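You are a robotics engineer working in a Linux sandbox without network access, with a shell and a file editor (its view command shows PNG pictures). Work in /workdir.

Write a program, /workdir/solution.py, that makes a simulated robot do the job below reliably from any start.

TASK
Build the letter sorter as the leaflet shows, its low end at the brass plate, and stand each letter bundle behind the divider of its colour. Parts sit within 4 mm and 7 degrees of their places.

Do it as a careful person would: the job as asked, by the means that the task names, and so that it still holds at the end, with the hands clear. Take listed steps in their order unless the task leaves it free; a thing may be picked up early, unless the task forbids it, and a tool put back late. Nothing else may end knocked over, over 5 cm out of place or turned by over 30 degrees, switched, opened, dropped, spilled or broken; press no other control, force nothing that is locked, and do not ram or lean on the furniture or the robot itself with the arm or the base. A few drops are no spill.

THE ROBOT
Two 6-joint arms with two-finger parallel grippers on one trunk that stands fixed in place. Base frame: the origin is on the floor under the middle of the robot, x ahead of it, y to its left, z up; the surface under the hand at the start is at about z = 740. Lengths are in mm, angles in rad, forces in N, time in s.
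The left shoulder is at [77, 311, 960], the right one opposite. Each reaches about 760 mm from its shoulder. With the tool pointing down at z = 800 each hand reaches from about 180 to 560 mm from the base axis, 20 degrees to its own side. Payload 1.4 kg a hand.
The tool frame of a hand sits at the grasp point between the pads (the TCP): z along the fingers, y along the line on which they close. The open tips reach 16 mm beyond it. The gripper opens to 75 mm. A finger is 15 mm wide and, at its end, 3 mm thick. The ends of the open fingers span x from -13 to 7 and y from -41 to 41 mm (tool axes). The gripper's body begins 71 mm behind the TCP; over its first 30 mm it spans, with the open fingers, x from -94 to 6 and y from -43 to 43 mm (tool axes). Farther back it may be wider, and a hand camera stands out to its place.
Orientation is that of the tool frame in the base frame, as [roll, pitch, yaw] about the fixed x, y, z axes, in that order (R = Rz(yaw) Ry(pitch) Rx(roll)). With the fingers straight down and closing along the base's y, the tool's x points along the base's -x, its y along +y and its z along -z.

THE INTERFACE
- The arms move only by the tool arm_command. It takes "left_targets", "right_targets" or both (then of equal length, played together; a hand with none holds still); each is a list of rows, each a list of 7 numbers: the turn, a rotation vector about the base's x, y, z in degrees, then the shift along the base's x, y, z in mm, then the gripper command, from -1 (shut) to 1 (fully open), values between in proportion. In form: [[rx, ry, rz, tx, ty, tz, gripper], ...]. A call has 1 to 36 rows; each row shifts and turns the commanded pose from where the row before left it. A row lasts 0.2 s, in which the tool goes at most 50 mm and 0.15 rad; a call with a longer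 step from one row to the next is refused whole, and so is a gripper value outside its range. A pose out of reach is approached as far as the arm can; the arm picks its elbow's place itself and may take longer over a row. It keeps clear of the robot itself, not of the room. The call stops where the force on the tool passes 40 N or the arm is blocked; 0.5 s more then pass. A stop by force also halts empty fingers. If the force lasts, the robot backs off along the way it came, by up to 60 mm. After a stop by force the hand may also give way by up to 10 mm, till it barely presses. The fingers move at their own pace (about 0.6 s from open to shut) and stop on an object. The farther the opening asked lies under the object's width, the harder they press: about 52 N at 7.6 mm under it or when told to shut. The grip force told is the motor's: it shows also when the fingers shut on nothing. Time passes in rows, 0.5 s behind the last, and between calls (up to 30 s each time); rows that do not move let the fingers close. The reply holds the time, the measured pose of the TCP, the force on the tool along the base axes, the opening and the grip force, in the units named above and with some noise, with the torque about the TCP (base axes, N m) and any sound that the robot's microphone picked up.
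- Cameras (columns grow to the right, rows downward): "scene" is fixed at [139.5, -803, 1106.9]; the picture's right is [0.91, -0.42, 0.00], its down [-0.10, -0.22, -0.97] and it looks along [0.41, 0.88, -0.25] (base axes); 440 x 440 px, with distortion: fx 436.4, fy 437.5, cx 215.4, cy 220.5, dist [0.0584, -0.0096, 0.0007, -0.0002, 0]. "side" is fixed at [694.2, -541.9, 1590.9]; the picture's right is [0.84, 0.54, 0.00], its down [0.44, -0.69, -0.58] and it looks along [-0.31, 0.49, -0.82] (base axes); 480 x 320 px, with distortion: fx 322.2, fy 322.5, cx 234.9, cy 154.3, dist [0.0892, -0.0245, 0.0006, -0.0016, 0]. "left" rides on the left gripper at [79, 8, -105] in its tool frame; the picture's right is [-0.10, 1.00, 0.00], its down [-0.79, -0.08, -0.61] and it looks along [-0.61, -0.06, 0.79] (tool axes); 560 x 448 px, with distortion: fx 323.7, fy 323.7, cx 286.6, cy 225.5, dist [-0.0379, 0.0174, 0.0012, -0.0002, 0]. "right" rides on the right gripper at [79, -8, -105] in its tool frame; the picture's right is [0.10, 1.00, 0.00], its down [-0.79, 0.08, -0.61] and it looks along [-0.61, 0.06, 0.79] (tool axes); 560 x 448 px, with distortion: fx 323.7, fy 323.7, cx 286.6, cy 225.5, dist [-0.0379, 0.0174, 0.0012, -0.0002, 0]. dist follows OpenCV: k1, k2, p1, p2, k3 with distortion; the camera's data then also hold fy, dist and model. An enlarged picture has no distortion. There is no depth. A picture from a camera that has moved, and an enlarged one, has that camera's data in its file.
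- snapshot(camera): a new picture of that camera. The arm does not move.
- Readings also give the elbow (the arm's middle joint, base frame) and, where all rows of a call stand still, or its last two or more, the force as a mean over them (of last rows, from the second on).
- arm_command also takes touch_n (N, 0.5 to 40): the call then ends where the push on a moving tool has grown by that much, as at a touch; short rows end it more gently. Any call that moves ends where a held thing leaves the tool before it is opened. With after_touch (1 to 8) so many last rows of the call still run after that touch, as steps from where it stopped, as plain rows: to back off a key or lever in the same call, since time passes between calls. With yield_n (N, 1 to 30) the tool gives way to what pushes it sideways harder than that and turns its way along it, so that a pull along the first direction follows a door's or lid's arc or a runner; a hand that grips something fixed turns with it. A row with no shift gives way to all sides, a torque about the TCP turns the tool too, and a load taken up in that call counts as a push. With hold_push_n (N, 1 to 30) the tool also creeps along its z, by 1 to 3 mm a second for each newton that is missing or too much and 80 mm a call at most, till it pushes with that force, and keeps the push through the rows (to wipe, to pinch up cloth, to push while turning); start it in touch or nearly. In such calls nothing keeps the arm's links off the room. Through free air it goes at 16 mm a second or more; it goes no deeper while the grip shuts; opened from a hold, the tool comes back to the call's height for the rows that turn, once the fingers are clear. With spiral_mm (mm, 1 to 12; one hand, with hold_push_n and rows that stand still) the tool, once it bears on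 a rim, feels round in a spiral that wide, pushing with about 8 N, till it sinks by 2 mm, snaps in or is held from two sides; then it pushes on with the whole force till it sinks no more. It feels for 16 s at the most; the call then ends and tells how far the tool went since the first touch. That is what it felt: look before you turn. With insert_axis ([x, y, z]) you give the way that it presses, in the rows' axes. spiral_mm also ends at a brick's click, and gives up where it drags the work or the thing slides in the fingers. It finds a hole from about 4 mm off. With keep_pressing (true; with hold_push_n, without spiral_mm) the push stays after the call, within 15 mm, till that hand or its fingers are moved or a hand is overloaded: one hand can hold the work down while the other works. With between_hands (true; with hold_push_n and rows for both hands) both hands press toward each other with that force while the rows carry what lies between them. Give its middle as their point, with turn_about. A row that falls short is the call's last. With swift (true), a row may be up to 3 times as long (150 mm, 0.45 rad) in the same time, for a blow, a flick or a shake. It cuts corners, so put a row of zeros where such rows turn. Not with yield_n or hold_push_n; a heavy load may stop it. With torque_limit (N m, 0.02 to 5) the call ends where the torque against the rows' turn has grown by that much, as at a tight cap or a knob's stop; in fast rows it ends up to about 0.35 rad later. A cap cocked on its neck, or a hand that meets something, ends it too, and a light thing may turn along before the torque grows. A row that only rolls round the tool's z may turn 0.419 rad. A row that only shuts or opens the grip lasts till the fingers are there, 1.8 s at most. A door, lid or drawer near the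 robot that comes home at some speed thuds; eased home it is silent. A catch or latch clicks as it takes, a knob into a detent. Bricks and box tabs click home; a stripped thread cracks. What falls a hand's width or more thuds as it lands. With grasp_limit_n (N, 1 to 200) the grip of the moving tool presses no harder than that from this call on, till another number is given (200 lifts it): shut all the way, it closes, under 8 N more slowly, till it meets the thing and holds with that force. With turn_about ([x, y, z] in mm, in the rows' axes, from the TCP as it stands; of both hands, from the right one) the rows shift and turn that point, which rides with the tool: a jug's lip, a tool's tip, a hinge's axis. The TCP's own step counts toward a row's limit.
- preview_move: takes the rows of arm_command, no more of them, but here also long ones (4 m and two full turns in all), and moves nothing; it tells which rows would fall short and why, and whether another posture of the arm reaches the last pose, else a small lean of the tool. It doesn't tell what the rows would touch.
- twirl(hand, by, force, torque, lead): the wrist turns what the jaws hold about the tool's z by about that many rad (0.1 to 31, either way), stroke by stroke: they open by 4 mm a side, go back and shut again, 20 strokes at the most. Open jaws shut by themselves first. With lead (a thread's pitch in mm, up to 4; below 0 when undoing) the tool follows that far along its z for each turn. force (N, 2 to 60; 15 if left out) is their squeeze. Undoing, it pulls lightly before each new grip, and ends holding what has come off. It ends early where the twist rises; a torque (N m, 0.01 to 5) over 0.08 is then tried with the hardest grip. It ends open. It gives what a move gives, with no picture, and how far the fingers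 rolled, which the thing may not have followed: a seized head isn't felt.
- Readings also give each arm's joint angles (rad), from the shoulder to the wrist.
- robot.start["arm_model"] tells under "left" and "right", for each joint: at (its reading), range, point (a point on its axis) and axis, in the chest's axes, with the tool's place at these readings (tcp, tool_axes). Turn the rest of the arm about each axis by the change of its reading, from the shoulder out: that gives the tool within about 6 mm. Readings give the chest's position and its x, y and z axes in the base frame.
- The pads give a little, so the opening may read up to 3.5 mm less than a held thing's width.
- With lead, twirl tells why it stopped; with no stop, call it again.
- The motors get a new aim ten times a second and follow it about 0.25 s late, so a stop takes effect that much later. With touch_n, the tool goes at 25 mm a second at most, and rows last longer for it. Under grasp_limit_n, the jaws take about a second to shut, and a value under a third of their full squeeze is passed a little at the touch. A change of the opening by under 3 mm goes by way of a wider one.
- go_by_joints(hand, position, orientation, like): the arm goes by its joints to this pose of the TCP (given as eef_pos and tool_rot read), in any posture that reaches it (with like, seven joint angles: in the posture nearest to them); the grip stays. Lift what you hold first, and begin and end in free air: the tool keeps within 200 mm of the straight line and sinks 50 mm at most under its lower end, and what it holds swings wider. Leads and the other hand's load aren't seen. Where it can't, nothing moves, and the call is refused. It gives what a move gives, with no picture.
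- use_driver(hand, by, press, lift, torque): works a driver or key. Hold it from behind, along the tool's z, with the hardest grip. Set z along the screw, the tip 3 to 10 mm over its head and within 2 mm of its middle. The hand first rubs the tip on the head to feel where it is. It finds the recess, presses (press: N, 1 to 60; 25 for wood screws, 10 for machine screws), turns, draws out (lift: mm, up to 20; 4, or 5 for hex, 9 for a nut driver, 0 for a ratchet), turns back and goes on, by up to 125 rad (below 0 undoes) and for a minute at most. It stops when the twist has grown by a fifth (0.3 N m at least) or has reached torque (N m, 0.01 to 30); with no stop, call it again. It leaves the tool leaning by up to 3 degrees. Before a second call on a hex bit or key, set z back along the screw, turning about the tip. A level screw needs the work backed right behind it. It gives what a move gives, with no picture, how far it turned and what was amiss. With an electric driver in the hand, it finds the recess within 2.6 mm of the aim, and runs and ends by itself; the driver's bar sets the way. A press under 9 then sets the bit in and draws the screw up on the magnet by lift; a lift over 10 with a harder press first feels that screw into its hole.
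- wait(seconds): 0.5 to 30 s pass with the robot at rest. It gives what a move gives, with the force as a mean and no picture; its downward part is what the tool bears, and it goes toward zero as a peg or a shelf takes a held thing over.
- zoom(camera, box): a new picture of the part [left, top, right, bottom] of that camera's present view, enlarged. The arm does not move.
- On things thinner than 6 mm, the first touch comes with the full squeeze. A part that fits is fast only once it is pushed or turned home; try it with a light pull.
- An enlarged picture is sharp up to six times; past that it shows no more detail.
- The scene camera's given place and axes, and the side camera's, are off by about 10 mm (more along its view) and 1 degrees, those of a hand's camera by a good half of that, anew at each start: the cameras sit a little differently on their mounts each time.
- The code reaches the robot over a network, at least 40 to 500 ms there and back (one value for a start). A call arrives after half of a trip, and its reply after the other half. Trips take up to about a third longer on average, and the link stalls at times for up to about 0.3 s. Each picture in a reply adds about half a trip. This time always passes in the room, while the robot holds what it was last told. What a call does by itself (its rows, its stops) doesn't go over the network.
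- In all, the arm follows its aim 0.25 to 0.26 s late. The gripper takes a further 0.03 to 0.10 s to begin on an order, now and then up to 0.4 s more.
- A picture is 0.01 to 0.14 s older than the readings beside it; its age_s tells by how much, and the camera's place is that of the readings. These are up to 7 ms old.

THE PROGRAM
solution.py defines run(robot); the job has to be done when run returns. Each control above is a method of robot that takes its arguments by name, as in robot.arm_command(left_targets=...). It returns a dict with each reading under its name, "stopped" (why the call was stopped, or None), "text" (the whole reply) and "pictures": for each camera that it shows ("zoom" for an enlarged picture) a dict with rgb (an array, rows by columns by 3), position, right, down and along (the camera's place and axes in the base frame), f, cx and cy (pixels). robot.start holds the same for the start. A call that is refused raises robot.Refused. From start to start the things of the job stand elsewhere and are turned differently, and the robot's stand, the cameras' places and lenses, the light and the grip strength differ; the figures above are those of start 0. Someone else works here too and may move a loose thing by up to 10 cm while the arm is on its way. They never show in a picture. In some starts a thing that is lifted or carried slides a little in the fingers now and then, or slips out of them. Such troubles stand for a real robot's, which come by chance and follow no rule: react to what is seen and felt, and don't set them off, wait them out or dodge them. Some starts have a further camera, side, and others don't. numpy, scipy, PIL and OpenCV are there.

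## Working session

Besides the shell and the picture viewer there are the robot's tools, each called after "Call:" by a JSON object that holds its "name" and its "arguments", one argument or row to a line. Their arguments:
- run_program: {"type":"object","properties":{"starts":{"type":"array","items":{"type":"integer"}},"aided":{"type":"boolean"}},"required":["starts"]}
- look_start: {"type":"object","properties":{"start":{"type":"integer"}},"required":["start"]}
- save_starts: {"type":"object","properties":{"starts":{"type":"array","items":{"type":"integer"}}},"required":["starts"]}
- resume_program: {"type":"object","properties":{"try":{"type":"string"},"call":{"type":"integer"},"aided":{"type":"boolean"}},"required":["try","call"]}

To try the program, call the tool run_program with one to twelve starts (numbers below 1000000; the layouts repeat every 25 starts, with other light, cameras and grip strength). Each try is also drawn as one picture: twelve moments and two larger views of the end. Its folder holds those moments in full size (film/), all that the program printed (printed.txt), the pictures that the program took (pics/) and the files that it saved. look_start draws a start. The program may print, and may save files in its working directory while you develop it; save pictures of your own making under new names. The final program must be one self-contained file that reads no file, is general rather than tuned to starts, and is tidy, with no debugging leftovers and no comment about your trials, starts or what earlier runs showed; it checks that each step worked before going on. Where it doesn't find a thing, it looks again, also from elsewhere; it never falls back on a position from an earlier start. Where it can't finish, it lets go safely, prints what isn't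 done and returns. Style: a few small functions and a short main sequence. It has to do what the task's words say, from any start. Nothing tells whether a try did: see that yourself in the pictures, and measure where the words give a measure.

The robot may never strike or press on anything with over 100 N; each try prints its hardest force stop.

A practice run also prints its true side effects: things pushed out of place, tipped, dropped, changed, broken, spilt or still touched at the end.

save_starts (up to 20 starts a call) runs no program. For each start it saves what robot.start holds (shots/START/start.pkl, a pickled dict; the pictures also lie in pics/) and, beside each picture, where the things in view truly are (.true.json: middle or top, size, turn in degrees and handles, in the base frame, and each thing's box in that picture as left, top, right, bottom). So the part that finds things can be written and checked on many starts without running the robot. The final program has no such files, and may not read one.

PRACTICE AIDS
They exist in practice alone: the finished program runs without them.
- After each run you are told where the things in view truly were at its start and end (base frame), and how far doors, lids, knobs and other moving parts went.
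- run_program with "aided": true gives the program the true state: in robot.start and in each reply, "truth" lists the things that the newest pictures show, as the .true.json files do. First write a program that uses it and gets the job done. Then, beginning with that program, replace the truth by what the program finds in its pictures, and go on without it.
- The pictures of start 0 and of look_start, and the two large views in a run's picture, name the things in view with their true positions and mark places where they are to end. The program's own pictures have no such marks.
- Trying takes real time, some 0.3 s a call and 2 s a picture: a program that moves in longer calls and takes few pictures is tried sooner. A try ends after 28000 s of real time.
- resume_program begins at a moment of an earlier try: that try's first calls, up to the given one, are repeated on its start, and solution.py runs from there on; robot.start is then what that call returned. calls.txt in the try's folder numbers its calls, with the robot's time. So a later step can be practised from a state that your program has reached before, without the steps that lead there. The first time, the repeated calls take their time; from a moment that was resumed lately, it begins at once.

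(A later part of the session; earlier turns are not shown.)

```bash
cd /workdir && cat src/a_geom.py src/b_vision.py
```

```text
from types import SimpleNamespace

import cv2
import numpy as np
from scipy.spatial.transform import Rotation

inv, norm = np.linalg.inv, np.linalg.norm
X, Y, Z = np.eye(3)


# ---------------------------------------------------------------- poses (4 x 4, mm and degrees)

def pose(place=(0, 0, 0), turn=(0, 0, 0)):
    T = np.eye(4)
    T[:3, :3] = Rotation.from_rotvec(turn, degrees=True).as_matrix()
    T[:3, 3] = place
    return T


def stepped(T, step):
    """T turned about its own origin by step[:3] and shifted by step[3:], both in the base's axes."""
    S = pose(T[:3, 3] + step[3:], step[:3])
    S[:3, :3] = S[:3, :3] @ T[:3, :3]
    return S


def step_to(A, B):
    """The step that takes pose A to pose B."""
    return np.r_[Rotation.from_matrix(B[:3, :3] @ A[:3, :3].T).as_rotvec(degrees=True), B[:3, 3] - A[:3, 3]]


def shifted(T, by):
    return pose(by) @ T


def apply(T, points):
    return np.asarray(points, float) @ T[:3, :3].T + T[:3, 3]


def heading(T):
    return np.degrees(np.arctan2(T[1, 0], T[0, 0]))


def on_table(x, y, yaw):
    return pose((x, y, TABLE), Z * yaw)


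def unit(v):
    return v / np.maximum(norm(v, axis=-1, keepdims=True), 1e-9)


# ---------------------------------------------------------------- the things and their shapes

TABLE = 740
FLOOR = 8  # height of the floor of every groove and holder slot
# log(red / green), log(blue / green), and the tolerance of each
TINTS = {'table': (-.14, .15, .06, .06), 'wood': (.26, -.33, .09, .14), 'rail': (.25, -.34, .11, .15),
         'red': (.66, -.13, .2, .14), 'green': (-.39, -.33, .15, .12), 'yellow': (.11, -.68, .08, .19),
         'blue': (-.24, .29, .13, .14), 'black': (0, .08, .13, .13), 'paper': (.01, -.07, .09, .1),
         'finger': (0, 0, .3, .35)}
STUFF = list(TINTS)
TABLE_COLOUR = 130 * np.exp([TINTS['table'][0], 0, TINTS['table'][1]])
SLOT_X, STEP_Z = np.arange(-80, 81, 40), np.arange(42, 99, 14)  # a rail's slots, and the height of the step before each
BAND = 40  # half the width of a bundle's coloured band
BOARD_SLOTS, BOARD_KIT = np.arange(-3, 4) * 36.8, ['yellow', 'blue', 'black', 'green', 'red']  # the rails follow
LETTER_SLOTS, LETTER_KIT = np.arange(-1.5, 2) * 58, ['yellow', 'blue', 'green', 'red']
LEAFLET = ['green', 'yellow', 'red', 'blue', 'black']  # the dividers, from the low end up
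DIVIDER_ORDER, BUNDLE_ORDER = ['black', 'blue', 'red', 'green', 'yellow'], ['red', 'blue', 'green', 'yellow']


class Shape:
    """A solid as boxes (to hide or hit things), coloured spots (to find it) and edge samples (to fit it).

    A spot is a point, its normal and its stuff. A sample is a point, a direction, the normals and the stuffs of its
    faces a and b, whether it shows between them, and its length. Seen from outside, a lies left of the direction.
    """

    def __init__(self):
        self.boxes, self.spots, self.samples = np.zeros((0, 2, 3)), np.zeros((0, 7)), np.zeros((0, 16))

    def box(self, low, high, stuff=None):
        low, high = np.sort([low, high], axis=0)
        self.boxes = np.r_[self.boxes, [[low, high]]]
        for normal in (X, -X, Y, -Y, Z) if stuff else ():
            self.patch(np.where(normal > 0, high, low), np.where(normal < 0, low, high), normal, stuff)

    def patch(self, low, high, normal, stuff, pitch=18):
        counts = np.round(np.subtract(high, low) / pitch).astype(int) + np.equal(low, high)
        points = low + np.subtract(high, low) * (np.indices(counts).reshape(3, -1).T + .5) / np.maximum(counts, 1)
        self.spots = np.r_[self.spots, np.c_[points, np.tile([*normal, STUFF.index(stuff)], (len(points), 1))]]

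    def edge(self, p, q, a, b, stuff, other=None, crease=True):
        """An edge between faces with the normals a and b; with other, a border of paint on one face."""
        p, q = np.array(p, float), np.array(q, float)
        if np.cross(a, b) @ (q - p) < -1e-6:
            p, q = q, p
        count = max(2, round(norm(q - p) / 4))
        rest = np.r_[unit(q - p), a, b, STUFF.index(stuff), STUFF.index(other or stuff), crease, norm(q - p) / count]
        points = p + np.outer((np.arange(count) + .5) / count, q - p)
        self.samples = np.r_[self.samples, np.c_[points, np.tile(rest, (count, 1))]]

    def prism(self, outline, half, stuff):
        """A board of thickness 2 * half with an anticlockwise outline in x and z."""
        points = np.array([(x, 0, z) for x, z in outline], float)
        sides = np.roll(points, -1, axis=0) - points
        normals = unit(np.cross(Y, sides))
        for i, (p, side, out) in enumerate(zip(points, sides, normals)):
            if norm(side) > 7:
                for sign in (-1, 1):
                    self.edge(p + sign * half * Y, p + side + sign * half * Y, out, sign * Y, stuff)
            if np.cross(sides[i - 1], side) @ Y < 0:
                self.edge(p - half * Y, p + half * Y, normals[i - 1], out, stuff, crease=normals[i - 1] @ out < .1)


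def base_shape(length, width, height, slots, slot_half, slot_length, across):
    """A wooden base with chamfered slots at the given distances from its middle along the axis across."""
    shape, corner, top = Shape(), np.array([length / 2, width / 2, 0]), height * Z
    shape.box(-corner, corner + top - 2 * Z, 'wood')
    for out in (X, Y, -X, -Y):
        along = np.cross(Z, out)
        p, q = (out - along) * corner, (out + along) * corner
        shape.edge(p + top, q + top, out, Z, 'wood')
        shape.edge(q, q + top, out, along, 'wood')
        shape.edge(p, q, out, out, 'wood', 'table')
        shape.patch(*np.sort([p + 12 * out, q + 12 * out], axis=0), Z, 'table', pitch=9)
    reach = np.cross(across, Z) * slot_length / 2
    for at in slots:
        for sign in (-1, 1):
            lip = (at + sign * slot_half) * across + top - 2 * Z
            shape.edge(lip - reach, lip + reach, unit(Z - sign * across), -sign * across, 'wood')
            end = at * across + sign * reach + top
            shape.edge(end - across * slot_half, end + across * slot_half, Z, -sign * unit(reach), 'wood')
    return shape


def rail_shape():
    """A rail with its low end at -x."""
    shape = Shape()
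    outline = [(-94, 2), (-92, 0), (92, 0), (94, 2)]
    ends = np.r_[-94, np.c_[SLOT_X - 2.6, SLOT_X + 2.6].ravel(), 94].reshape(6, 2)
    for i in range(5, -1, -1):
        (left, right), top = ends[i], STEP_Z[min(i, 4)]
        outline += [(right, top - 2), (right - 2, top), (left + 2, top), (left, top - 2)]
        shape.box((left, -3, 0), (right, 3, top), 'rail')
        if i:
            outline += [(left, STEP_Z[i - 1] - 14), (left - 5.2, STEP_Z[i - 1] - 14)]
            shape.box((left - 7, -3, 0), (left + 2, 3, STEP_Z[i - 1] - 14))
    shape.prism(outline, 3, 'rail')
    return shape


def divider_shape(colour):
    shape = Shape()
    notch = [(-6.6, 0), (-3.6, 3), (-3.6, 12), (3.6, 12), (3.6, 3), (6.6, 0)]
    corner = [(70 + 10 * np.cos(a), 82 + 10 * np.sin(a)) for a in np.linspace(0, np.pi / 2, 5)]
    outline = [(-80, 3), (-77, 0)] + [(x + at, z) for at in (-50, 50) for x, z in notch] + [(77, 0), (80, 3)]
    shape.prism(outline + corner + [(-x, z) for x, z in corner[::-1]], 2, colour)
    shape.box((-80, -2, 0), (80, 2, 92), colour)
    if colour != 'black':
        shape.spots[(abs(shape.spots[:, 0]) < 40) & (shape.spots[:, 2] > 68), 6] = STUFF.index('paper')
        for sign in (-1, 1):
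            label = [(sign * x, -2 * sign, z) for x, z in ((-40, 68), (40, 68), (40, 86), (-40, 86))]
            for i in range(4):
                shape.edge(label[i - 1], label[i], -sign * Y, -sign * Y, 'paper', colour)
    return shape


def bundle_shape(colour):
    shape = Shape()
    shape.prism([(-70, 0), (70, 0), (70, 90), (-70, 90)], 11, 'paper')
    shape.box((-70, -11, 0), (70, 11, 90), 'paper')
    shape.samples[abs(shape.samples[:, 0]) < BAND, 12:14] = STUFF.index(colour)
    shape.spots[abs(shape.spots[:, 0]) < BAND, 6] = STUFF.index(colour)
    for sign in (-1, 1):
        loop = [(sign * BAND, sign * y, z) for y, z in ((-11, 0), (-11, 90), (11, 90), (11, 0))]
        for i, out in enumerate((-sign * Y, Z, sign * Y)):
            shape.edge(loop[i], loop[i + 1], out, out, colour, 'paper')
    return shape


def hand_shape(opening):
    """Fingers, body and wrist in the tool frame."""
    shape = Shape()
    for sign in (-1, 1):
        for tip, root, back, thick in ((16, 0, -19, 5), (0, -14, -29, 8), (-14, -24, -36, 11), (-24, -36, -46, 16),
                                       (-36, -58, -70, 25)):
            shape.box((back, sign * (opening / 2 - 1), root), (9, sign * (opening / 2 + thick), tip))
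    shape.box((-94, -50, -101), (6, 50, -58))
    shape.box((-78, -34, -275), (-10, 34, -101))
    return shape


def finger_outlines():
    """The outlines of the open fingers as their hand's camera sees them, in the tool frame."""
    shape, toward = Shape(), unit(X - Z)
    outline = np.array([(8, 57.5, -46.5), (8, 44.1, -14.5), (8, 41.5, .5), (8, 38.5, 14.5), (8, 37.5, 14.5),
                        (-5.5, 37.5, 14.5), (-21.1, 37.5, -5.5), (-34.6, 37.5, -26.5)])
    for line in (outline[::-1], outline * (1, -1, 1)):
        for p, q in zip(line, line[1:]):
            shape.edge(p, q, toward, -toward, 'finger')
    return shape


def pierced(eye, points, solids):
    """Which of the points are hidden from the eye by the solids, a list of (shape, pose)."""
    hidden = np.zeros(len(points), bool)
    for shape, T in solids:
        start = apply(inv(T), eye)
        ray = apply(inv(T), points)[:, None] - start
        ray[abs(ray) < 1e-6] = 1e-6
        low, high = (shape.boxes[:, 0] + .4 - start) / ray, (shape.boxes[:, 1] - .4 - start) / ray
        enter, leave = np.minimum(low, high).max(-1), np.maximum(low, high).min(-1)
        hidden |= ((enter < leave) & (enter > 0) & (enter < 1)).any(-1)
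    return hidden


def clearance(points, solids):
    """The distance of each point from the solids, below zero inside."""
    gap = np.inf
    for shape, T in solids:
        local = apply(inv(T), points)[..., None, :]
        outside = np.maximum(shape.boxes[:, 0] - local, local - shape.boxes[:, 1])
        gap = np.minimum(gap, (norm(np.maximum(outside, 0), axis=-1) + np.minimum(outside.max(-1), 0)).min(-1))
    return gap


# ---------------------------------------------------------------- fitting shapes to pictures

def camera_pose(picture):
    T = pose(picture['position'])
    T[:3, :3] = Rotation.from_matrix(np.c_[picture['right'], picture['down'], picture['along']]).as_matrix()
    return T


def tint(rgb):
    logs = np.log(rgb + 4)
    return logs[..., [0, 2]] - logs[..., [1]]


def likeness(rgb, stuff):
    """How much colours look like the stuff (an index into STUFF), from 0 to 1."""
    model = np.array(list(TINTS.values()), np.float32)[stuff]
    return np.exp(-.5 * (((tint(rgb) - model[..., :2]) / model[..., 2:]) ** 2).sum(-1))


class View:
    """An undistorted picture with the pose T of its camera, and the solids that ride on the camera."""

    def __init__(self, picture, T, balance=1, riders=()):
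        self.rgb = cv2.GaussianBlur(picture['rgb'].astype(np.float32), (0, 0), .6) * np.float32(balance)
        self.f, self.centre, self.T = picture['f'], np.array([picture['cx'], picture['cy']]), T
        self.size, self.riders = np.array(self.rgb.shape[1::-1]), riders

    def project(self, points):
        local = apply(inv(self.T), points)
        return local[..., :2] / np.maximum(local[..., 2:], 1) * self.f + self.centre

    def inside(self, pixels):
        return ((pixels > 3) & (pixels < self.size - 4)).all(-1)

    def hidden(self, points, solids):
        return pierced(self.T[:3, 3], points, [(shape, self.T @ T) for shape, T in self.riders] + solids)

    def colours(self, pixels):
        pixels = pixels.astype(np.float32)
        return cv2.remap(self.rgb, pixels[..., 0], pixels[..., 1], cv2.INTER_LINEAR, borderMode=cv2.BORDER_REPLICATE)


def visible_edges(view, shape, T, solids):
    """The edge samples of a shape at T that the view should show, in the base frame."""
    s = shape.samples.copy()
    s[:, :3] = apply(T, s[:, :3])
    s[:, 3:12] = (s[:, 3:12].reshape(-1, 3) @ T[:3, :3].T).reshape(-1, 9)
    facing = np.einsum('nfk,nk->nf', s[:, 6:12].reshape(-1, 2, 3), unit(view.T[:3, 3] - s[:, :3])) > .015
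    keep = facing.any(1) & (~facing.all(1) | (s[:, 14] > 0)) & view.inside(view.project(s[:, :3]))
    keep[keep] = ~view.hidden(s[keep, :3], solids)
    return np.c_[s[keep], facing[keep]]


def edge_candidates(view, s, radius):
    """Across each sample: the offsets (px) and strengths of the likeliest edges, and px per mm of motion."""
    pixel = view.project(s[:, :3])
    along = view.project(s[:, :3] + s[:, 3:6]) - pixel
    length, along = norm(along, axis=1) * s[:, 15], unit(along)
    across = along[:, ::-1] * (1, -1)
    line = pixel[:, None] + np.arange(-radius - 4, radius + 5)[:, None] * across[:, None]
    rgb = sum(view.colours(line + k * along[:, None]) for k in (-1, 0, 1)) / 3
    change = rgb[:, 3:-1] - rgb[:, 1:-3]
    slope = np.sqrt(change.mean(-1) ** 2 + 4 * change.var(-1))
    before, here, after = slope[:, 1:-3], slope[:, 2:-2], slope[:, 3:-1]
    peak = (here > before) & (here >= after) & view.inside(line[:, 4:-4])
    offset = np.arange(-radius, radius + 1) + .5 * (before - after) / np.minimum(before - 2 * here + after, -1e-6)
    side_a, side_b = rgb[:, 6:-2], rgb[:, 2:-6]
    contrast = (here / (rgb[:, 4:-4].mean(-1) + 15)) ** 2
    strength = peak * contrast / (contrast + .008)
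    stuff, facing = s[:, 12:14].astype(int), s[:, 16:18] > 0
    for face, (near, far) in enumerate(((side_a, rgb[:, 8:]), (side_b, rgb[:, :-8]))):
        alike = np.maximum(likeness(near, stuff[:, [face]]), .7 * likeness(far, stuff[:, [face]]))
        strength *= np.where(facing[:, [face]], .1 + .9 * alike, 1)
    # Between two faces of one colour, the one that faces upward is the brighter.
    upward = np.where(facing.all(1), s[:, 8] - s[:, 11], (facing[:, 0] & (s[:, 8] > .6)) * 1. - (facing[:, 1] & (s[:, 11] > .6)))
    darker = (side_a - side_b).sum(-1) * (upward * (abs(upward) > .5))[:, None] < 0
    strength *= np.where(darker & (norm(tint(side_a) - tint(side_b), axis=-1) < .25), .2, 1)
    best = np.argsort(-strength, axis=1)[:, :min(8, 2 + radius // 3)]
    gradient = np.stack([((view.project(s[:, :3] + .01 * axis) - pixel) * across).sum(1) * 100 for axis in (X, Y, Z)], 1)
    offset = np.take_along_axis(np.where(peak, offset, 1e3), best, 1)
    return offset, np.take_along_axis(strength, best, 1), gradient, np.minimum(length / 4, 1)


def motion_rows(points, gradient, T):
    """Px of edge motion per degree and mm that the pose T, which carries the points, moves in its own axes."""
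    return np.c_[np.radians(np.cross(points - T[:3, 3], gradient)) @ T[:3, :3], gradient @ T[:3, :3]]


def solve(J, offset, strength, weight, stiffness, pull, starts, widths):
    """The step that best lays the samples on candidate edges, searched from many starts with narrowing windows."""
    steps = starts
    for width in widths:
        miss = offset - (steps @ J.T)[..., None]
        match = strength / (1 + (miss / width) ** 2) ** 2
        choice = match.argmax(-1)[..., None]
        miss, match = (np.take_along_axis(v, choice, -1)[..., 0] for v in (miss, match))
        score = match @ weight - .1 * (((steps @ stiffness) - 2 * pull) * steps).sum(1)
        w = match * weight / max(1, width / 2) ** 2
        normal = (J.T * w[:, None]) @ J + stiffness
        steps = steps + np.linalg.solve(normal, ((w * miss) @ J + pull - steps @ stiffness)[..., None])[..., 0]
    return steps[score.argmax()]


def own_step(T, other):
    """The turn and shift from T to the other pose, in T's own axes."""
    return step_to(np.eye(4), inv(T) @ other)


def belief_terms(free, beliefs):
    """Normal equations of the beliefs: (thing, expected pose, spread, what it rides on or None)."""
    stiffness, pull = np.zeros((6 * len(free),) * 2), np.zeros(6 * len(free))
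    for thing, expected, spread, carrier in beliefs:
        rows = np.zeros((6, len(free), 6))
        rows[:, free.index(thing)] = np.eye(6)
        if carrier in free:
            R, lever = expected[:3, :3].T, np.radians(np.cross(np.eye(3), expected[:3, 3])).T
            rows[:, free.index(carrier)] = -np.block([[R, 0 * R], [R @ lever, R]])
        rows = rows.reshape(6, -1) / np.c_[list(spread)]
        stiffness += rows.T @ rows
        pull += rows.T @ (own_step(thing.T, expected if carrier is None else carrier.T @ expected) / spread)
    return stiffness, pull


def fit(views, things, solids, beliefs, radii):
    """Moves the views and things that the beliefs name until the things' edges lie on those in the pictures.

    One round for each search radius (px). Returns, for each thing, its share of matched edge samples and their number.
    """
    free = list(dict.fromkeys(belief[0] for belief in beliefs))
    random = np.random.default_rng(0)
    for radius in radii:
        blocks, owner = [], []
        for view in views:
            for index, thing in enumerate(things):
                s = visible_edges(view, thing.shape, thing.T, [(solid.shape, solid.T) for solid in solids])
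                if len(s):
                    offset, strength, gradient, weight = edge_candidates(view, s, radius)
                    J = np.zeros((len(s), len(free), 6))
                    for mover, sign in ((thing, 1), (view, -1)):
                        if mover in free:
                            J[:, free.index(mover)] = sign * motion_rows(s[:, :3], gradient, mover.T)
                    blocks.append((J.reshape(len(s), -1), offset, strength, weight))
                    owner += [index] * len(s)
        if not blocks:
            return np.zeros((len(things), 2))
        J, offset, strength, weight = (np.concatenate(column) for column in zip(*blocks))
        stiffness, pull = belief_terms(free, beliefs)
        starts, some, widths = np.zeros((1, len(pull))), slice(None), [2.5, 2, 1.5, 1.5, 1.5, 1.5]
        if radius > 5:
            spread = inv(stiffness + J.T @ J / len(J) / (radius / 3) ** 2)
            starts = random.multivariate_normal(starts[0], spread, 4 * radius) * np.c_[np.linspace(0, 1.3, 4 * radius)]
            some = slice(None, None, 1 + len(J) // 600)
            widths = list(np.geomspace(radius / 5 + 1, 2, 9)) + [2, 2]
        step = solve(J[some], offset[some], strength[some], weight[some], stiffness, pull, starts, widths)
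        for mover, own in zip(free, step.reshape(-1, 6)):
            mover.T = mover.T @ pose(own[3:], own[:3])
    matched = ((abs(offset - (J @ step)[:, None]) < 1.3) & (strength > .15)).any(1) * weight
    hits, counts = (np.bincount(owner, values, len(things)) for values in (matched, weight))
    return np.c_[hits / np.maximum(counts, 1), counts]
```

```bash
cd /workdir && cat src/c_hand.py src/d_scene.py src/e_see.py
```

```text
# ---------------------------------------------------------------- the hands

DOWN = pose(turn=180 * Y)  # fingers down, camera toward the robot
UPPER_ARM, FOREARM = 264, 252.2
HAND_CORNERS = np.array([(x, y, z) for x, z in ((0, 16), (-94, -58), (95, -90)) for y in (-40, 40)])


class Trouble(Exception):
    """A step has not worked."""


def posture(shoulder, T):
    """How far (mm) tool poses lie within an arm's reach, and the heading (degrees) that its joints add up to."""
    wrist = T[..., :3, 3] + T[..., :3, :3] @ (-44, 0, -166.3) - shoulder
    swing = np.arctan2(wrist[..., 1], wrist[..., 0])
    cos, sin = np.cos(swing)[..., None], np.sin(swing)[..., None]
    x, y, up = (T[..., i, :3] * (-1, 1, -1) for i in range(3))
    ahead, aside = cos * x + sin * y, cos * y - sin * x
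    pitch, roll = np.arctan2(ahead[..., 2], up[..., 2]), np.arctan2(aside[..., 0], aside[..., 1])
    out, high = norm(wrist[..., :2], axis=-1) + 74 * np.sin(pitch) - 20, wrist[..., 2] + 74 * np.cos(pitch)
    span = np.hypot(out, high)
    elbow = np.arccos(np.clip((span ** 2 - UPPER_ARM ** 2 - FOREARM ** 2) / (2 * UPPER_ARM * FOREARM), -1, 1))
    lift = np.arctan2(out, high) - np.arctan2(FOREARM * np.sin(elbow), UPPER_ARM + FOREARM * np.cos(elbow))
    bend = pitch + 2.9 - lift - elbow
    margins = [511 - span, span - 200, out - 60, 200 * (1.51 - abs(bend)), 200 * (2.02 - abs(roll))]
    return np.min(margins, axis=0), np.degrees(swing + roll)


class Hand:
    """One arm. Its tool is told to be at aim and read to be at read; the pictures show it at T."""

    def __init__(self, robot, name):
        self.robot, self.name, self.side = robot, name, 1 if name == 'left' else -1
        self.shoulder = np.array([60, 300 * self.side, 960])
        self.error, self.balance, self.opening = np.zeros(6), np.ones(3), 75
        self.part = self.hold = None  # what it carries, and that thing's pose in the tool frame
        self.note(robot.start)
        self.aim, self.lens = self.read, robot.start['pictures'][name]
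        self.given_mount = self.mount = inv(self.read) @ camera_pose(self.lens)

    @property
    def T(self):
        return stepped(self.read, self.error)

    def note(self, reply):
        self.read = pose(reply[f'{self.name}_eef_pos'])
        self.read[:3, :3] = Rotation.from_euler('xyz', reply[f'{self.name}_tool_rot']).as_matrix()
        self.width = reply[f'{self.name}_gripper_width']
        self.shape = hand_shape(self.width)
        if self.part:
            self.part.T = self.T @ self.hold

    def seen_from(self, view):
        self.error = step_to(self.read, view.T @ inv(self.mount))

    def reach(self, T):
        return posture(self.shoulder, T)[0]

    def outline(self):
        """The points of the tool frame that may hang lowest."""
        return np.r_[HAND_CORNERS, apply(self.hold, self.part.corners)] if self.part else HAND_CORNERS

    def eased(self, T):
        """T, leaned outward about the foot of what it carries as far as it takes to bring it into reach."""
        foot, outline = apply(T, self.hold[:3, 3] if self.part else 16 * Z), self.outline()
        axis, floor = unit(np.cross(foot - self.shoulder, Z)), apply(T, outline)[:, 2].min()
        for lean in np.r_[0:6:.5, 6:60:2]:
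            leaned = pose(foot, axis * lean) @ shifted(T, -foot)
            leaned = shifted(leaned, Z * (floor - apply(leaned, outline)[:, 2].min()))
            if self.reach(stepped(leaned, -self.error)) > 0:
                return leaned
        raise Trouble(f'the {self.name} hand cannot reach {T[:3, 3].round()}')

    def follow(self, poses, pace=30, slack=False):
        """Moves through the poses at pace (mm a row); with slack, the aim first lets go of its lead on the tool."""
        offset, rows = step_to(self.T, self.read if slack else self.aim), []
        for T in poses:
            step = step_to(self.aim, stepped(T, offset))
            count = int(np.ceil(max(norm(step[3:]), 4 * norm(step[:3]), .1) / pace))
            rows += [step / count] * count
            self.aim = stepped(self.aim, step)
        rows = np.c_[rows + [np.zeros(6)], np.full(len(rows) + 1, self.opening / 37.5 - 1)].tolist()
        for first in range(0, len(rows), 36):
            reply = self.robot.arm_command(**{f'{self.name}_targets': rows[first:first + 36]})
            self.note(reply)
            if reply['stopped']:
                self.aim = self.read
                raise Trouble(f'the {self.name} hand was stopped: {reply["stopped"]}')

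    def go(self, goal, pace=10):
        """Moves straight to the goal."""
        step = step_to(self.T, goal)
        count = 1 + int(norm(step[3:]) / 20)
        self.follow([self.eased(stepped(self.T, step * (i + 1) / count)) for i in range(count)], pace)

    def raised(self, T, height):
        return shifted(T, Z * max(0, height - apply(T, self.outline())[:, 2].min()))

    def travel(self, goal, height):
        """Moves up, and across to above the goal, with everything that it carries above height."""
        start, shift = self.T, (goal - self.T)[:3, 3]
        rise = self.raised(start, height)[2, 3] - start[2, 3]
        path = [shifted(start, Z * up) for up in np.linspace(0, rise, 1 + int(np.ceil(rise / 20)))]
        turn = Z * (posture(self.shoulder, goal)[1] - posture(self.shoulder, start)[1])
        rest = own_step(stepped(start, np.r_[turn, 0, 0, 0]), goal)[:3]
        for share in np.linspace(0, 1, 2 + int(max(norm(shift), 4 * norm(turn), 4 * norm(rest)) / 26)):
            path.append(self.raised(stepped(start @ pose(turn=rest * share), np.r_[turn, shift] * share), height))
        self.follow([self.eased(T) for T in path], slack=True)

    def grip(self, opening):
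        """Opens or shuts the fingers and returns how wide they then stand."""
        self.opening = opening
        self.note(self.robot.arm_command(**{f'{self.name}_targets': [[0] * 6 + [opening / 37.5 - 1]] * 3}))
        return self.width

    def look(self, focus=None):
        """A view through the hand's camera, enlarged on the points in focus."""
        whole = View(self.lens, self.T @ self.mount)
        box = np.array([(0, 0), whole.size])
        if focus is not None:
            pixels = whole.project(focus)
            box = np.clip([pixels.min(0) - 15, pixels.max(0) + 15], [[0], [80]], whole.size - [[80], [0]])
        picture = self.robot.zoom(camera=self.name, box=box.ravel().tolist())['pictures']['zoom']
        self.read = camera_pose(picture) @ inv(self.given_mount)
        return View(picture, self.T @ self.mount, self.balance, [(self.shape, inv(self.mount))])

    def aimed(self, eye, target):
        """The tool pose with the camera at eye that shows the target in the open, beyond the fingertips."""
        along = unit(np.subtract(target, eye))
        right = unit(np.cross(Z, along))
        camera = pose(eye)
        camera[:3, :3] = np.c_[right, np.cross(along, right), along]
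        return camera @ pose(turn=-17 * X) @ inv(self.mount)


# ---------------------------------------------------------------- the scene

# For each kind of thing: how far under its top it is gripped, how wide the fingers stand around it when they take it
# and when they let go, and the heights above its place at which it is lined up, each with the miss that is allowed.
KINDS = {'rail': (20, 26, 20, ((45, 4), (22, 1.1))), 'divider': (20, 24, 18, ((65, 4), (45, 1.1))),
         'bundle': (6, 40, 30, ((80, 3), (8, 1.5))), 'plinth': (-4, 52, 50, ()), 'holder': (0, 0, 0, ())}


class Thing:
    """A base, or a part that stands in a base at the pose seat and belongs at the pose place on the plinth."""

    def __init__(self, name, shape, base=None, seat=np.eye(4), place=None):
        self.name, self.shape, self.base, self.seat, self.place = name, shape, base, seat, place
        self.T, self.dragged, self.kind = on_table(5000, 0, 0) @ seat, np.zeros(3), name.split()[-1]
        self.depth, self.opening, self.release, self.hovers = KINDS[self.kind]
        low, high = shape.boxes[:, 0].min(0), shape.boxes[:, 1].max(0)
        self.size, self.corners = high - low, low + (high - low) * np.indices((2, 2, 2)).reshape(3, -1).T


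def solids_of(things):
    return [(thing.shape, thing.T) for thing in things]


class Scene:
    """The hands, the three bases, and the parts in the order in which they are put in."""

    def __init__(self, robot):
        self.hands = [Hand(robot, 'left'), Hand(robot, 'right')]
        self.plinth = Thing('plinth', base_shape(190, 212, 24, (-50, 50), 3.6, 189.2, X))
        boards = Thing('board holder', base_shape(206, 256, 22, BOARD_SLOTS, 3.6, 190, Y))
        letters = Thing('letter holder', base_shape(164, 224, 26, LETTER_SLOTS, 12, 142, Y))
        self.bases, self.parts, self.front = [boards, letters, self.plinth], [], None
        for name, slot, side in (('first rail', 6, -1), ('second rail', 5, 1)):
            seat, place = pose((0, BOARD_SLOTS[slot], FLOOR)), pose((50 * side, 0, FLOOR), 90 * Z)
            self.parts.append(Thing(name, rail_shape(), boards, seat, place))
        for colour in DIVIDER_ORDER:
            i, seat = LEAFLET.index(colour), pose((0, BOARD_SLOTS[BOARD_KIT.index(colour)], FLOOR))
            place = pose((0, SLOT_X[i], FLOOR + STEP_Z[i] - 26))
            self.parts.append(Thing(f'{colour} divider', divider_shape(colour), boards, seat, place))
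        for colour in BUNDLE_ORDER:
            i, seat = LEAFLET.index(colour), pose((0, LETTER_SLOTS[LETTER_KIT.index(colour)], FLOOR))
            place = pose((0, SLOT_X[i] + 20, FLOOR + STEP_Z[i + 1]))
            self.parts.append(Thing(f'{colour} bundle', bundle_shape(colour), letters, seat, place))
        self.things = self.bases + self.parts

    def group(self, base):
        return [base] + [part for part in self.parts if part.base is base]

    def move(self, base, T):
        change = T @ inv(base.T)
        for thing in self.group(base):
            thing.T = change @ thing.T

    def headroom(self):
        """A height above which nothing is in the way."""
        return 30 + max(part.T[2, 3] + part.size[2] for part in self.parts if part.base)

    def hand_for(self, part):
        return self.hands[part.kind == 'bundle']

    def other(self, hand):
        return self.hands[hand is self.hands[0]]


# ---------------------------------------------------------------- finding things

LOOSE_VIEW = (3, 3, 3, 14, 14, 14)  # spreads of beliefs: degrees about, then mm along, a thing's own x, y and z
PLAY = (1.5, .2, .3, 3, .7, .3)
SEEN = .55  # the share of its edges that a thing must show
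WHOLE_TABLE = [(x, y) for x in (400, 550) for y in range(-375, 376, 150)]
VANTAGES = [((170, 190, 1130), (400, 150)), ((230, 330, 1130), (500, 30)), ((250, 330, 1150), (480, 330))]


class Lost(Trouble):
    """A base is not where it was last seen."""


def calibrate(hand):
    """Finds the camera's cast from the table's colour, and how it sits on the hand from the fingers' outlines."""
    view = hand.look()
    rgb = view.colours(view.project(np.mgrid[360:700:8, -500:500:8, TABLE:TABLE + 1][..., 0].T)).reshape(-1, 3)
    cast = np.ones(3)
    for _ in range(6):
        weight = likeness(rgb * cast, STUFF.index('table')) ** .3
        cast = TABLE_COLOUR / np.average(rgb, axis=0, weights=weight)
    hand.balance = hand.balance * cast
    view.T, view.rgb, view.riders = hand.given_mount, view.rgb * np.float32(cast), []
    fingers = SimpleNamespace(shape=finger_outlines(), T=np.eye(4))
    (share, _), = fit([view], [fingers], [], [(view, view.T, (.6, .6, .6, 6, 6, 9), None)], (60, 12, 4))
    if share > .75:
        hand.mount = view.T
    return share > .75


def standing(scene, base):
    """The beliefs that the parts on a base stand at their seats."""
    return [(part, base.T @ part.seat, PLAY, None) for part in scene.group(base)[1:]]


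def lock(hand, view, scene, base):
    """Fits the view to a base and its parts, and returns the share of their edges that it shows."""
    group, solids = scene.group(base), scene.things + [scene.other(hand)]
    beliefs = [(view, view.T, LOOSE_VIEW, None)]
    fit([view], group, solids, beliefs, (40, 10))
    shares, counts = fit([view], group, solids, beliefs + standing(scene, base), (4, 4)).T
    return shares @ counts / (counts.sum() + 10)


def likely_poses(view, scene, base, centres, yaws):
    """Poses of a base around the centres, sorted by how well its colours and those of its parts match the view."""
    small = cv2.resize(view.rgb, None, fx=.25, fy=.25, interpolation=cv2.INTER_AREA)
    maps = np.stack([likeness(small, stuff) for stuff in range(len(STUFF))])
    pixels = np.indices(small.shape[:2]).reshape(2, -1).T[:, ::-1] * 4 + 1.5
    rays = np.c_[(pixels - view.centre) / view.f, np.ones(len(pixels))]
    maps[:, view.hidden(apply(view.T, 500 * rays), []).reshape(small.shape[:2])] = .25
    maps[:, [0, -1]] = maps[:, :, [0, -1]] = .25
    eye, grid = view.T[:3, 3], np.mgrid[-72:73:12, -72:73:12, :1].reshape(3, -1).T
    taken, found = np.array([other.T[:3, 3] for other in scene.bases if other is not base]), []
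    for T in (on_table(*centre, yaw) for centre in centres for yaw in yaws):
        solids = [(thing.shape, T @ thing.seat) for thing in scene.group(base)]
        spots = np.concatenate([np.c_[apply(at, shape.spots[:, :3]), shape.spots[:, 3:6] @ at[:3, :3].T,
                                      shape.spots[:, 6]] for shape, at in solids])
        weight = (spots[:, 3:6] * unit(eye - spots[:, :3])).sum(1)
        seen = weight > .15
        seen[seen] = ~pierced(eye, spots[seen, :3], solids)
        pixels = np.clip(view.project(spots[seen, :3] + grid[:, None]), 0, view.size - 1).astype(int) // 4
        score = maps[spots[seen, 6].astype(int), pixels[..., 1], pixels[..., 0]] @ weight[seen] / weight[seen].sum()
        score *= norm(T[:3, 3] + grid[:, None] - taken, axis=-1).min(1) > 160
        found.append((score.max(), shifted(T, grid[score.argmax()])))
    return [T for _, T in sorted(found, key=lambda item: -item[0])]


def blame_base(view, camera, scene, base):
    """Puts a fitted view back at the camera's place and heading, and lets the base take up the difference."""
    change = stepped(view.T, -step_to(camera, view.T) * (0, 0, 1, 1, 1, 0)) @ inv(view.T)
    scene.move(base, change @ base.T)
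    view.T = change @ view.T


def search(hand, view, scene, base, centres, yaws):
    """Looks for a base around the centres and tells whether the view shows it."""
    before, camera, trials = [thing.T for thing in scene.group(base)], hand.T @ hand.mount, []
    for T in likely_poses(view, scene, base, centres, yaws)[:6]:
        view.T = camera
        for thing in scene.group(base):
            thing.T = T @ thing.seat
        trials.append((lock(hand, view, scene, base), view.T, [thing.T for thing in scene.group(base)]))
    share, view.T, poses = max(trials, key=lambda trial: trial[0])
    for thing, T in zip(scene.group(base), poses if share > SEEN else before):
        thing.T = T
    if share > SEEN:
        blame_base(view, camera, scene, base)
        hand.seen_from(view)
    return share > SEEN


def sight(hand, scene, base, focus=None, moved=False):
    """A fitted view of a base through the hand's camera. It tells where the hand is, or where the base has gone."""
    view = hand.look(focus)
    camera = view.T
    if lock(hand, view, scene, base) > SEEN:
        error = step_to(hand.read @ hand.mount, view.T)
        if moved or abs(error[2]) > 8 or norm(error[3:5]) > 35:
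            blame_base(view, camera if moved else hand.read @ hand.mount, scene, base)
        hand.seen_from(view)
    elif focus is not None:
        return sight(hand, scene, base)
    elif not search(hand, view, scene, base, base.T[:2, 3] + 60 * np.mgrid[-1:2:2, -1:2:2].reshape(2, -1).T,
                    heading(base.T) + np.arange(-40, 41, 8)):
        raise Lost(f'the {base.name} is not where it was')
    return view


def stand_back(hand, scene, vantage=0):
    (x, y, z), (ahead, aside) = VANTAGES[vantage]
    hand.travel(hand.aimed((x, y * hand.side, z), (ahead, aside * hand.side, TABLE + 20)), scene.headroom())


def find(hand, scene, base, yaws):
    """Looks over the whole table for a base, from one vantage after the other."""
    for vantage in range(len(VANTAGES)):
        stand_back(hand, scene, vantage)
        if search(hand, view := hand.look(), scene, base, WHOLE_TABLE, yaws):
            return view
    raise Trouble(f'the {base.name} cannot be found')


def table_front(view, plinth):
    """How near to the robot the table reaches in front of the plinth."""
    start = apply(plinth.T, plinth.corners)[:, 0].min() - 15
    points = np.mgrid[start:150:-3, -150:151:10, TABLE:TABLE + 1][:, :, :, 0].transpose(1, 2, 0) + plinth.T[1, 3] * Y
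    pixels = view.project(points)
    on_table_top = ((likeness(view.colours(pixels), STUFF.index('table')) > .2) & view.inside(pixels)).mean(1) > .4
    return points[np.argmin(on_table_top), 0, 0]


def end_face(end):
    """Points on an end face of the plinth, and which of them the brass plate would cover."""
    points = np.array([(x, -107, z) for x in np.r_[-84:-44:4, -28:29:4, 48:85:4] for z in (8, 12, 16)])
    return apply(end, points), abs(points[:, 0]) < 30


def plain_sight(eye, end, scene):
    """How squarely an eye sees an end face of the plinth, or zero where too much of it is hidden."""
    points, on_plate = end_face(end)
    free = ~pierced(eye, points, solids_of(scene.things))
    return -end[:3, 1] @ unit(eye - points.mean(0)) * (min(free[on_plate].mean(), free[~on_plate].mean()) > .6)


def face_brass_plate(scene):
    """Looks at an end of the plinth and turns its frame so that the brass plate is at -y."""
    plinth = scene.plinth
    sights = [(hand, np.array([x, y * hand.side, 1080]), turn) for hand in scene.hands
              for x in (150, 250, 350) for y in (150, 250, 350, 450) for turn in (0, 180)]
    sights.sort(key=lambda s: -plain_sight(s[1], plinth.T @ pose(turn=s[2] * Z), scene))
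    for hand, eye, turn in sights[:6]:
        hand.travel(hand.aimed(eye, plinth.T[:3, 3]), scene.headroom())
        sight(hand, scene, plinth)
        view = sight(hand, scene, plinth, apply(plinth.T, plinth.corners))
        points, on_plate = end_face(plinth.T @ pose(turn=turn * Z))
        free = ~view.hidden(points, solids_of(scene.things))
        yellowness = -tint(view.colours(view.project(points)[None])[0])[:, 1]
        stand_back(hand, scene)
        if min((free & on_plate).sum(), (free & ~on_plate).sum()) > 12:
            brass = np.median(yellowness[free & on_plate]) - np.median(yellowness[free & ~on_plate])
            if not .06 < brass < .14:
                plinth.T = plinth.T @ pose(turn=(turn if brass > .1 else turn + 180) * Z)
                return
    raise Trouble('the brass plate cannot be made out')


def survey(scene):
    (left, right), (boards, letters, plinth) = scene.hands, scene.bases
    for hand in scene.hands:
        if not any(stand_back(hand, scene, vantage) or calibrate(hand) for vantage in range(len(VANTAGES))):
            raise Trouble(f'the {hand.name} camera does not show its fingers')
    find(left, scene, boards, range(0, 360, 8))
    scene.front = table_front(find(left, scene, plinth, range(0, 180, 8)), plinth)
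    sight(right, scene, plinth)
    find(right, scene, letters, range(0, 360, 8))
    face_brass_plate(scene)
```

```bash
cd /workdir && cat src/f_plan.py src/g_job.py
```

```text
# ---------------------------------------------------------------- choosing grips and places

AMPLE = 20  # mm of reach in hand beyond which more is of no use


def grips_on(thing):
    """Tool poses in a thing's frame, each with its awkwardness. The plinth is held by the strip beside a groove."""
    if thing.kind == 'plinth':
        spots = [pose((side * 77.6, along, 28), 90 * Z) for side in (-1, 1) for along in (-65, 0, 65)]
    elif thing.kind == 'rail':
        spots = [pose((x + 20, 0, max(44, top - thing.depth))) for x, top in zip(SLOT_X, STEP_Z[1:])]
    else:
        spots = [pose((x, 0, thing.size[2] - thing.depth)) for x in range(-44, 45, 22)]
    leans = range(-20, 41, 10) if thing.base else (0,)
    return [(spot @ pose(turn=way * Z) @ DOWN @ pose(turn=-lean * Y), abs(lean) / 8 + norm(spot[:2, 3]) / 25)
            for spot in spots for way in (0, 180) for lean in leans]


def room_for_hand(tools, opening, solids):
    """Whether the hand touches none of the solids, at each of the tool poses."""
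    points = np.concatenate([apply(T, shape.samples[::2, :3]) for shape, T in solids])
    points, hand = points[points[:, 2] > TABLE + 30], hand_shape(opening)
    hand.box((10, -25, -125), (100, 25, -88))  # the camera on its bracket
    return np.array([clearance(points[norm(points - T[:3, 3], axis=1) < 170], [(hand, T)]).min(initial=9) > 1.5
                     for T in tools])


def ways_to_put(scene, part):
    """The grips on a part that leave room at both ends, the poses on the plinth that they lead to, their cost."""
    index, plinth = scene.parts.index(part), scene.plinth
    grips, cost = (np.array(column) for column in zip(*grips_on(part)))
    built = [(other.shape, plinth.T @ other.place) for other in scene.parts[:index]]
    waiting = solids_of(scene.parts[index + 1:])
    free, ways = room_for_hand(part.T @ grips, part.opening, built + waiting + solids_of([part])), []
    for place in [part.place] + [part.place @ pose(turn=180 * Z)] * (part.kind != 'rail'):
        fits = free & room_for_hand(plinth.T @ place @ grips, part.release, built + waiting + solids_of([plinth]))
        ways += [(grip, place, awkward) for grip, awkward in zip(grips[fits], cost[fits])]
    if not ways:
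        raise Trouble(f'there is no room to grip the {part.name}')
    return [np.array(column) for column in zip(*ways)]


def spare_reach(hand, *tools):
    """The least reach in hand at the tool poses and a little above them."""
    margins = [hand.reach(shifted(T, up * Z)) for T in tools for up in (0, 25)]
    return np.minimum(np.min(np.broadcast_arrays(*margins), axis=0), AMPLE)


def can_slide(scene, base, step):
    """Whether a base stays on the table and off the others when it is slid by the step."""
    rim = base.shape.samples[base.shape.samples[:, 2] == 0, :3][::3] + 10 * Z
    others = solids_of(other for other in scene.bases if other is not base)
    path = np.array([apply(stepped(base.T, step * share), rim) for share in np.linspace(0, 1, 8)])
    gaps = clearance(path, others).min(1)
    return path[-1, :, 0].min() > min(scene.front - 10, path[0, :, 0].min()) and gaps.min() >= min(10, gaps[0] - 1)


def best_slide(scene, base, turns, merit):
    """The slide of a base that is worth the most, by the merit of the changes of pose; None if it best stays."""
    steps = np.array([(0, 0, turn, x, y, 0) for turn in turns for x in range(0, -221, -10) for y in range(-45, 46, 15)])
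    changes = np.array([stepped(base.T, step) @ inv(base.T) for step in steps])
    effort = norm(steps * (0, 0, 5, 1, 2, 0), axis=1)
    for index in np.argsort(effort / 25 + 5 * (effort > 0) - merit(changes[:, None])):
        if not effort[index]:
            return None
        if can_slide(scene, base, steps[index]):
            return steps[index]


def plinth_slide(scene):
    """The slide that brings the places of all parts that are still to be put in into reach."""
    def merit(changes):
        total = 0
        for part in scene.parts:
            if part.base is not scene.plinth:
                grips, places, cost = ways_to_put(scene, part)
                drawn_near = shifted(part.T, -X * max(0, part.T[0, 3] - 480))
                reach = spare_reach(scene.hand_for(part), drawn_near @ grips, changes @ scene.plinth.T @ places @ grips)
                total += (reach - cost / 4).max(1)
        return total
    return best_slide(scene, scene.plinth, range(-30, 31, 10), merit)


def holder_slide(scene, part):
    """The slide of its holder that brings a part into reach."""
    hand, (grips, places, cost) = scene.hand_for(part), ways_to_put(scene, part)
    return best_slide(scene, part.base, [0], lambda changes: (
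        spare_reach(hand, changes @ part.T @ grips, scene.plinth.T @ places @ grips) - cost / 4).max(1))


def best_way(scene, part):
    """The grip on a part, and the pose on the plinth that it then gets."""
    grips, places, cost = ways_to_put(scene, part)
    best = np.argmax(spare_reach(scene.hand_for(part), part.T @ grips, scene.plinth.T @ places @ grips) - cost)
    return grips[best], places[best]


def best_handle(scene, base, step):
    """The hand, the thing and the grip by which a base is slid: its nearest part, or else the plinth itself."""
    thing = base if base is scene.plinth else min(scene.group(base)[1:], key=lambda part: part.T[0, 3])
    grips, cost = (np.array(column) for column in zip(*grips_on(thing)))
    start, end = thing.T @ grips, stepped(base.T, step) @ inv(base.T) @ thing.T @ grips
    cost += 100 * ~(room_for_hand(start, thing.opening + 8, solids_of(scene.parts))
                    & room_for_hand(end, thing.opening + 8, solids_of(set(scene.parts) - set(scene.group(base))) + solids_of([base])))
    hands = scene.hands if base is scene.plinth else [scene.hand_for(thing)]
    merits = np.array([spare_reach(hand, start, end) - cost - abs(start[:, 1, 3] - hand.shoulder[1]) / 100
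                       for hand in hands])
    which, best = np.unravel_index(merits.argmax(), merits.shape)
    return hands[which], thing, grips[best]


def lookout(hand, scene, place):
    """A pose from which the hand's camera sees a part at its place at a slant, well away from the working hand."""
    target, best = apply(place, 50 * Z), []
    for eye in np.mgrid[140:461:40, 220:541:40, 1040:1101:60].reshape(3, -1).T * (1, hand.side, 1):
        line, tool = eye - target, hand.aimed(eye, target)
        slant = np.degrees(np.arccos(abs(unit(line[:2]) @ place[:2, 1])))
        if hand.reach(tool) > 10 and norm((eye - scene.plinth.T[:3, 3])[:2]) > 380:
            best.append((abs(slant - 45) + norm(line) / 8 + norm(tool[:3, 3] - hand.T[:3, 3]) / 30, tool))
    return min(best, key=lambda item: item[0])[1]


# ---------------------------------------------------------------- handling things

def miss(T, goal, points):
    """How far the points of a frame are from where they should be."""
    return norm(apply(T, points) - apply(goal, points), axis=1).max()


def home_in(hand, goal, look, tolerance):
    """Moves to the pose that goal() gives and looks, until the fingertips or the foot of the part are there."""
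    for _ in range(7):
        hand.go(goal(), pace=20)
        look()
        points = apply(hand.hold, hand.part.corners[::2]) if hand.part else [(-15, 0, 16), (15, 0, 16)]
        off = apply(hand.T, points) - apply(hand.eased(goal()), points)
        if norm(off * (1, 1, .4), axis=1).max() < tolerance:
            return
    raise Trouble(f'the {hand.name} hand does not settle where it should')


def take(hand, scene, thing, grip):
    """Closes the hand on a thing at the grip and returns the thing's pose in the tool frame."""
    base, is_part = thing.base or thing, thing.base is not None
    hand.opening = thing.opening
    hand.travel(thing.T @ grip, scene.headroom())
    sight(hand, scene, base)
    clear = thing.size[2] - grip[2, 3] + 28
    for up in [clear] + [20] * int(clear > 60):
        home_in(hand, lambda: shifted(thing.T @ grip, up * Z), lambda: sight(hand, scene, base), 3 if is_part else 1.2)
    hand.go(thing.T @ grip, pace=8)
    off = own_step(thing.T @ grip, hand.T) * (0, 1, 0, 1, 0, 1)
    if abs(hand.grip(0) + 1 - (thing.size[1] if is_part else 42.4)) > 2.8 or abs(off[5]) > 5:
        let_go(hand, scene, thing)
        raise Trouble(f'the grip on the {thing.name} has failed')
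    return inv(grip @ pose(off[3:], off[:3]))


def let_go(hand, scene, thing):
    """Takes the strain off the hand, opens it and draws it up."""
    hand.follow([hand.T], pace=8, slack=True)
    hand.part = None
    hand.grip(thing.release)
    hand.go(shifted(hand.T, (thing.depth + 40) * Z))


def slide(scene, base, step):
    """Drags a base over the table by the step."""
    hand, thing, grip = best_handle(scene, base, step)
    stand_back(scene.other(hand), scene, 2)
    take(hand, scene, thing, grip)
    start, hold = base.T, inv(hand.T) @ base.T
    goal = stepped(start, step) @ inv(hold)
    for _ in range(3):
        hand.follow([goal], pace=6)
    done = step_to(start, hand.T @ hold) * (0, 0, 1, 1, 1, 0)
    done[3:5] = (hand.T - start @ inv(hold))[:2, 3] + (start @ inv(hold) - stepped(start, done * (0, 0, 1, 0, 0, 0)) @ inv(hold))[:2, 3]
    scene.move(base, stepped(start, done))
    let_go(hand, scene, thing)
    sight(hand, scene, base, moved=True)
    base.dragged += (base.T - start)[:3, 3]


def watch(hand, scene):
    """Measures the part in the hand against the plinth, with the other hand's camera and with the hand's own."""
    part, plinth, observer = hand.part, scene.plinth, scene.other(hand)
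    focus = np.r_[apply(plinth.T, plinth.corners), apply(part.T, part.corners)]
    side = sight(observer, scene, plinth, focus)
    part.T, solids, group = hand.T @ hand.hold, scene.things + [hand], scene.group(plinth)
    (share, count), = fit([side], [part], solids, [(part, part.T, (3, 4, 3, 12, 12, 12), None)], (50, 12, 4))
    if share * count / (count + 5) < .45:
        raise Trouble(f'the {part.name} is not seen in the hand')
    own = hand.look()
    own.T = part.T @ inv(hand.hold) @ hand.mount
    beliefs = [(side, side.T, LOOSE_VIEW, None), (own, own.T, LOOSE_VIEW, None),
               (part, inv(hand.mount) @ hand.hold, (.7, 2, .7, 4, 1, 4), own)] + standing(scene, plinth)
    side.riders = side.riders + [(hand.shape, inv(side.T) @ part.T @ inv(hand.hold))]
    fit([side, own], group + [part], scene.things, beliefs, (12, 5, 4))
    observer.seen_from(side)
    hand.hold = inv(own.T @ inv(hand.mount)) @ part.T
    hand.seen_from(own)


def put(hand, scene, place):
    """Carries the part in the hand to its place on the plinth, seats it and lets go."""
    part, plinth = hand.part, scene.plinth

    def above(up):
        return shifted(plinth.T @ place @ inv(hand.hold), up * Z)

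    hand.travel(above(0), scene.headroom())
    watch(hand, scene)
    for up, tolerance in part.hovers:
        home_in(hand, lambda: above(up), lambda: watch(hand, scene), tolerance)
    hand.go(above(-3), pace=5)
    watch(hand, scene)
    if (apply(part.T, part.corners) - apply(plinth.T @ place, part.corners))[::2, 2].max() > 4:
        raise Trouble(f'the {part.name} has not gone in')
    part.base, part.seat = plinth, place
    let_go(hand, scene, part)


def build(scene, part):
    """Takes a part from its holder and puts it in."""
    hand, holder = scene.hand_for(part), part.base
    for _ in range(2):
        last = scene.group(holder) == [holder, part]
        step = np.r_[0, 0, 0, -holder.dragged] if last and norm(holder.dragged) > 25 else holder_slide(scene, part)
        if step is None:
            break
        slide(scene, holder, step)
    grip, place = best_way(scene, part)
    observer = scene.other(hand)
    observer.travel(lookout(observer, scene, scene.plinth.T @ place), scene.headroom())
    sight(observer, scene, scene.plinth)
    hand.hold = take(hand, scene, part, grip)
    hand.part, part.base = part, None
    hand.go(shifted(hand.T, 25 * Z), pace=6)
    for attempt in range(3):
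        try:
            return put(hand, scene, place)
        except Trouble as trouble:
            print(trouble)
    raise Trouble(f'the {part.name} cannot be put in')


def run(robot):
    scene = Scene(robot)
    survey(scene)
    for _ in range(3):
        if (step := plinth_slide(scene)) is None:
            break
        slide(scene, scene.plinth, step)
    for part in scene.parts:
        build(scene, part)
    for hand in scene.hands:
        stand_back(hand, scene)
```

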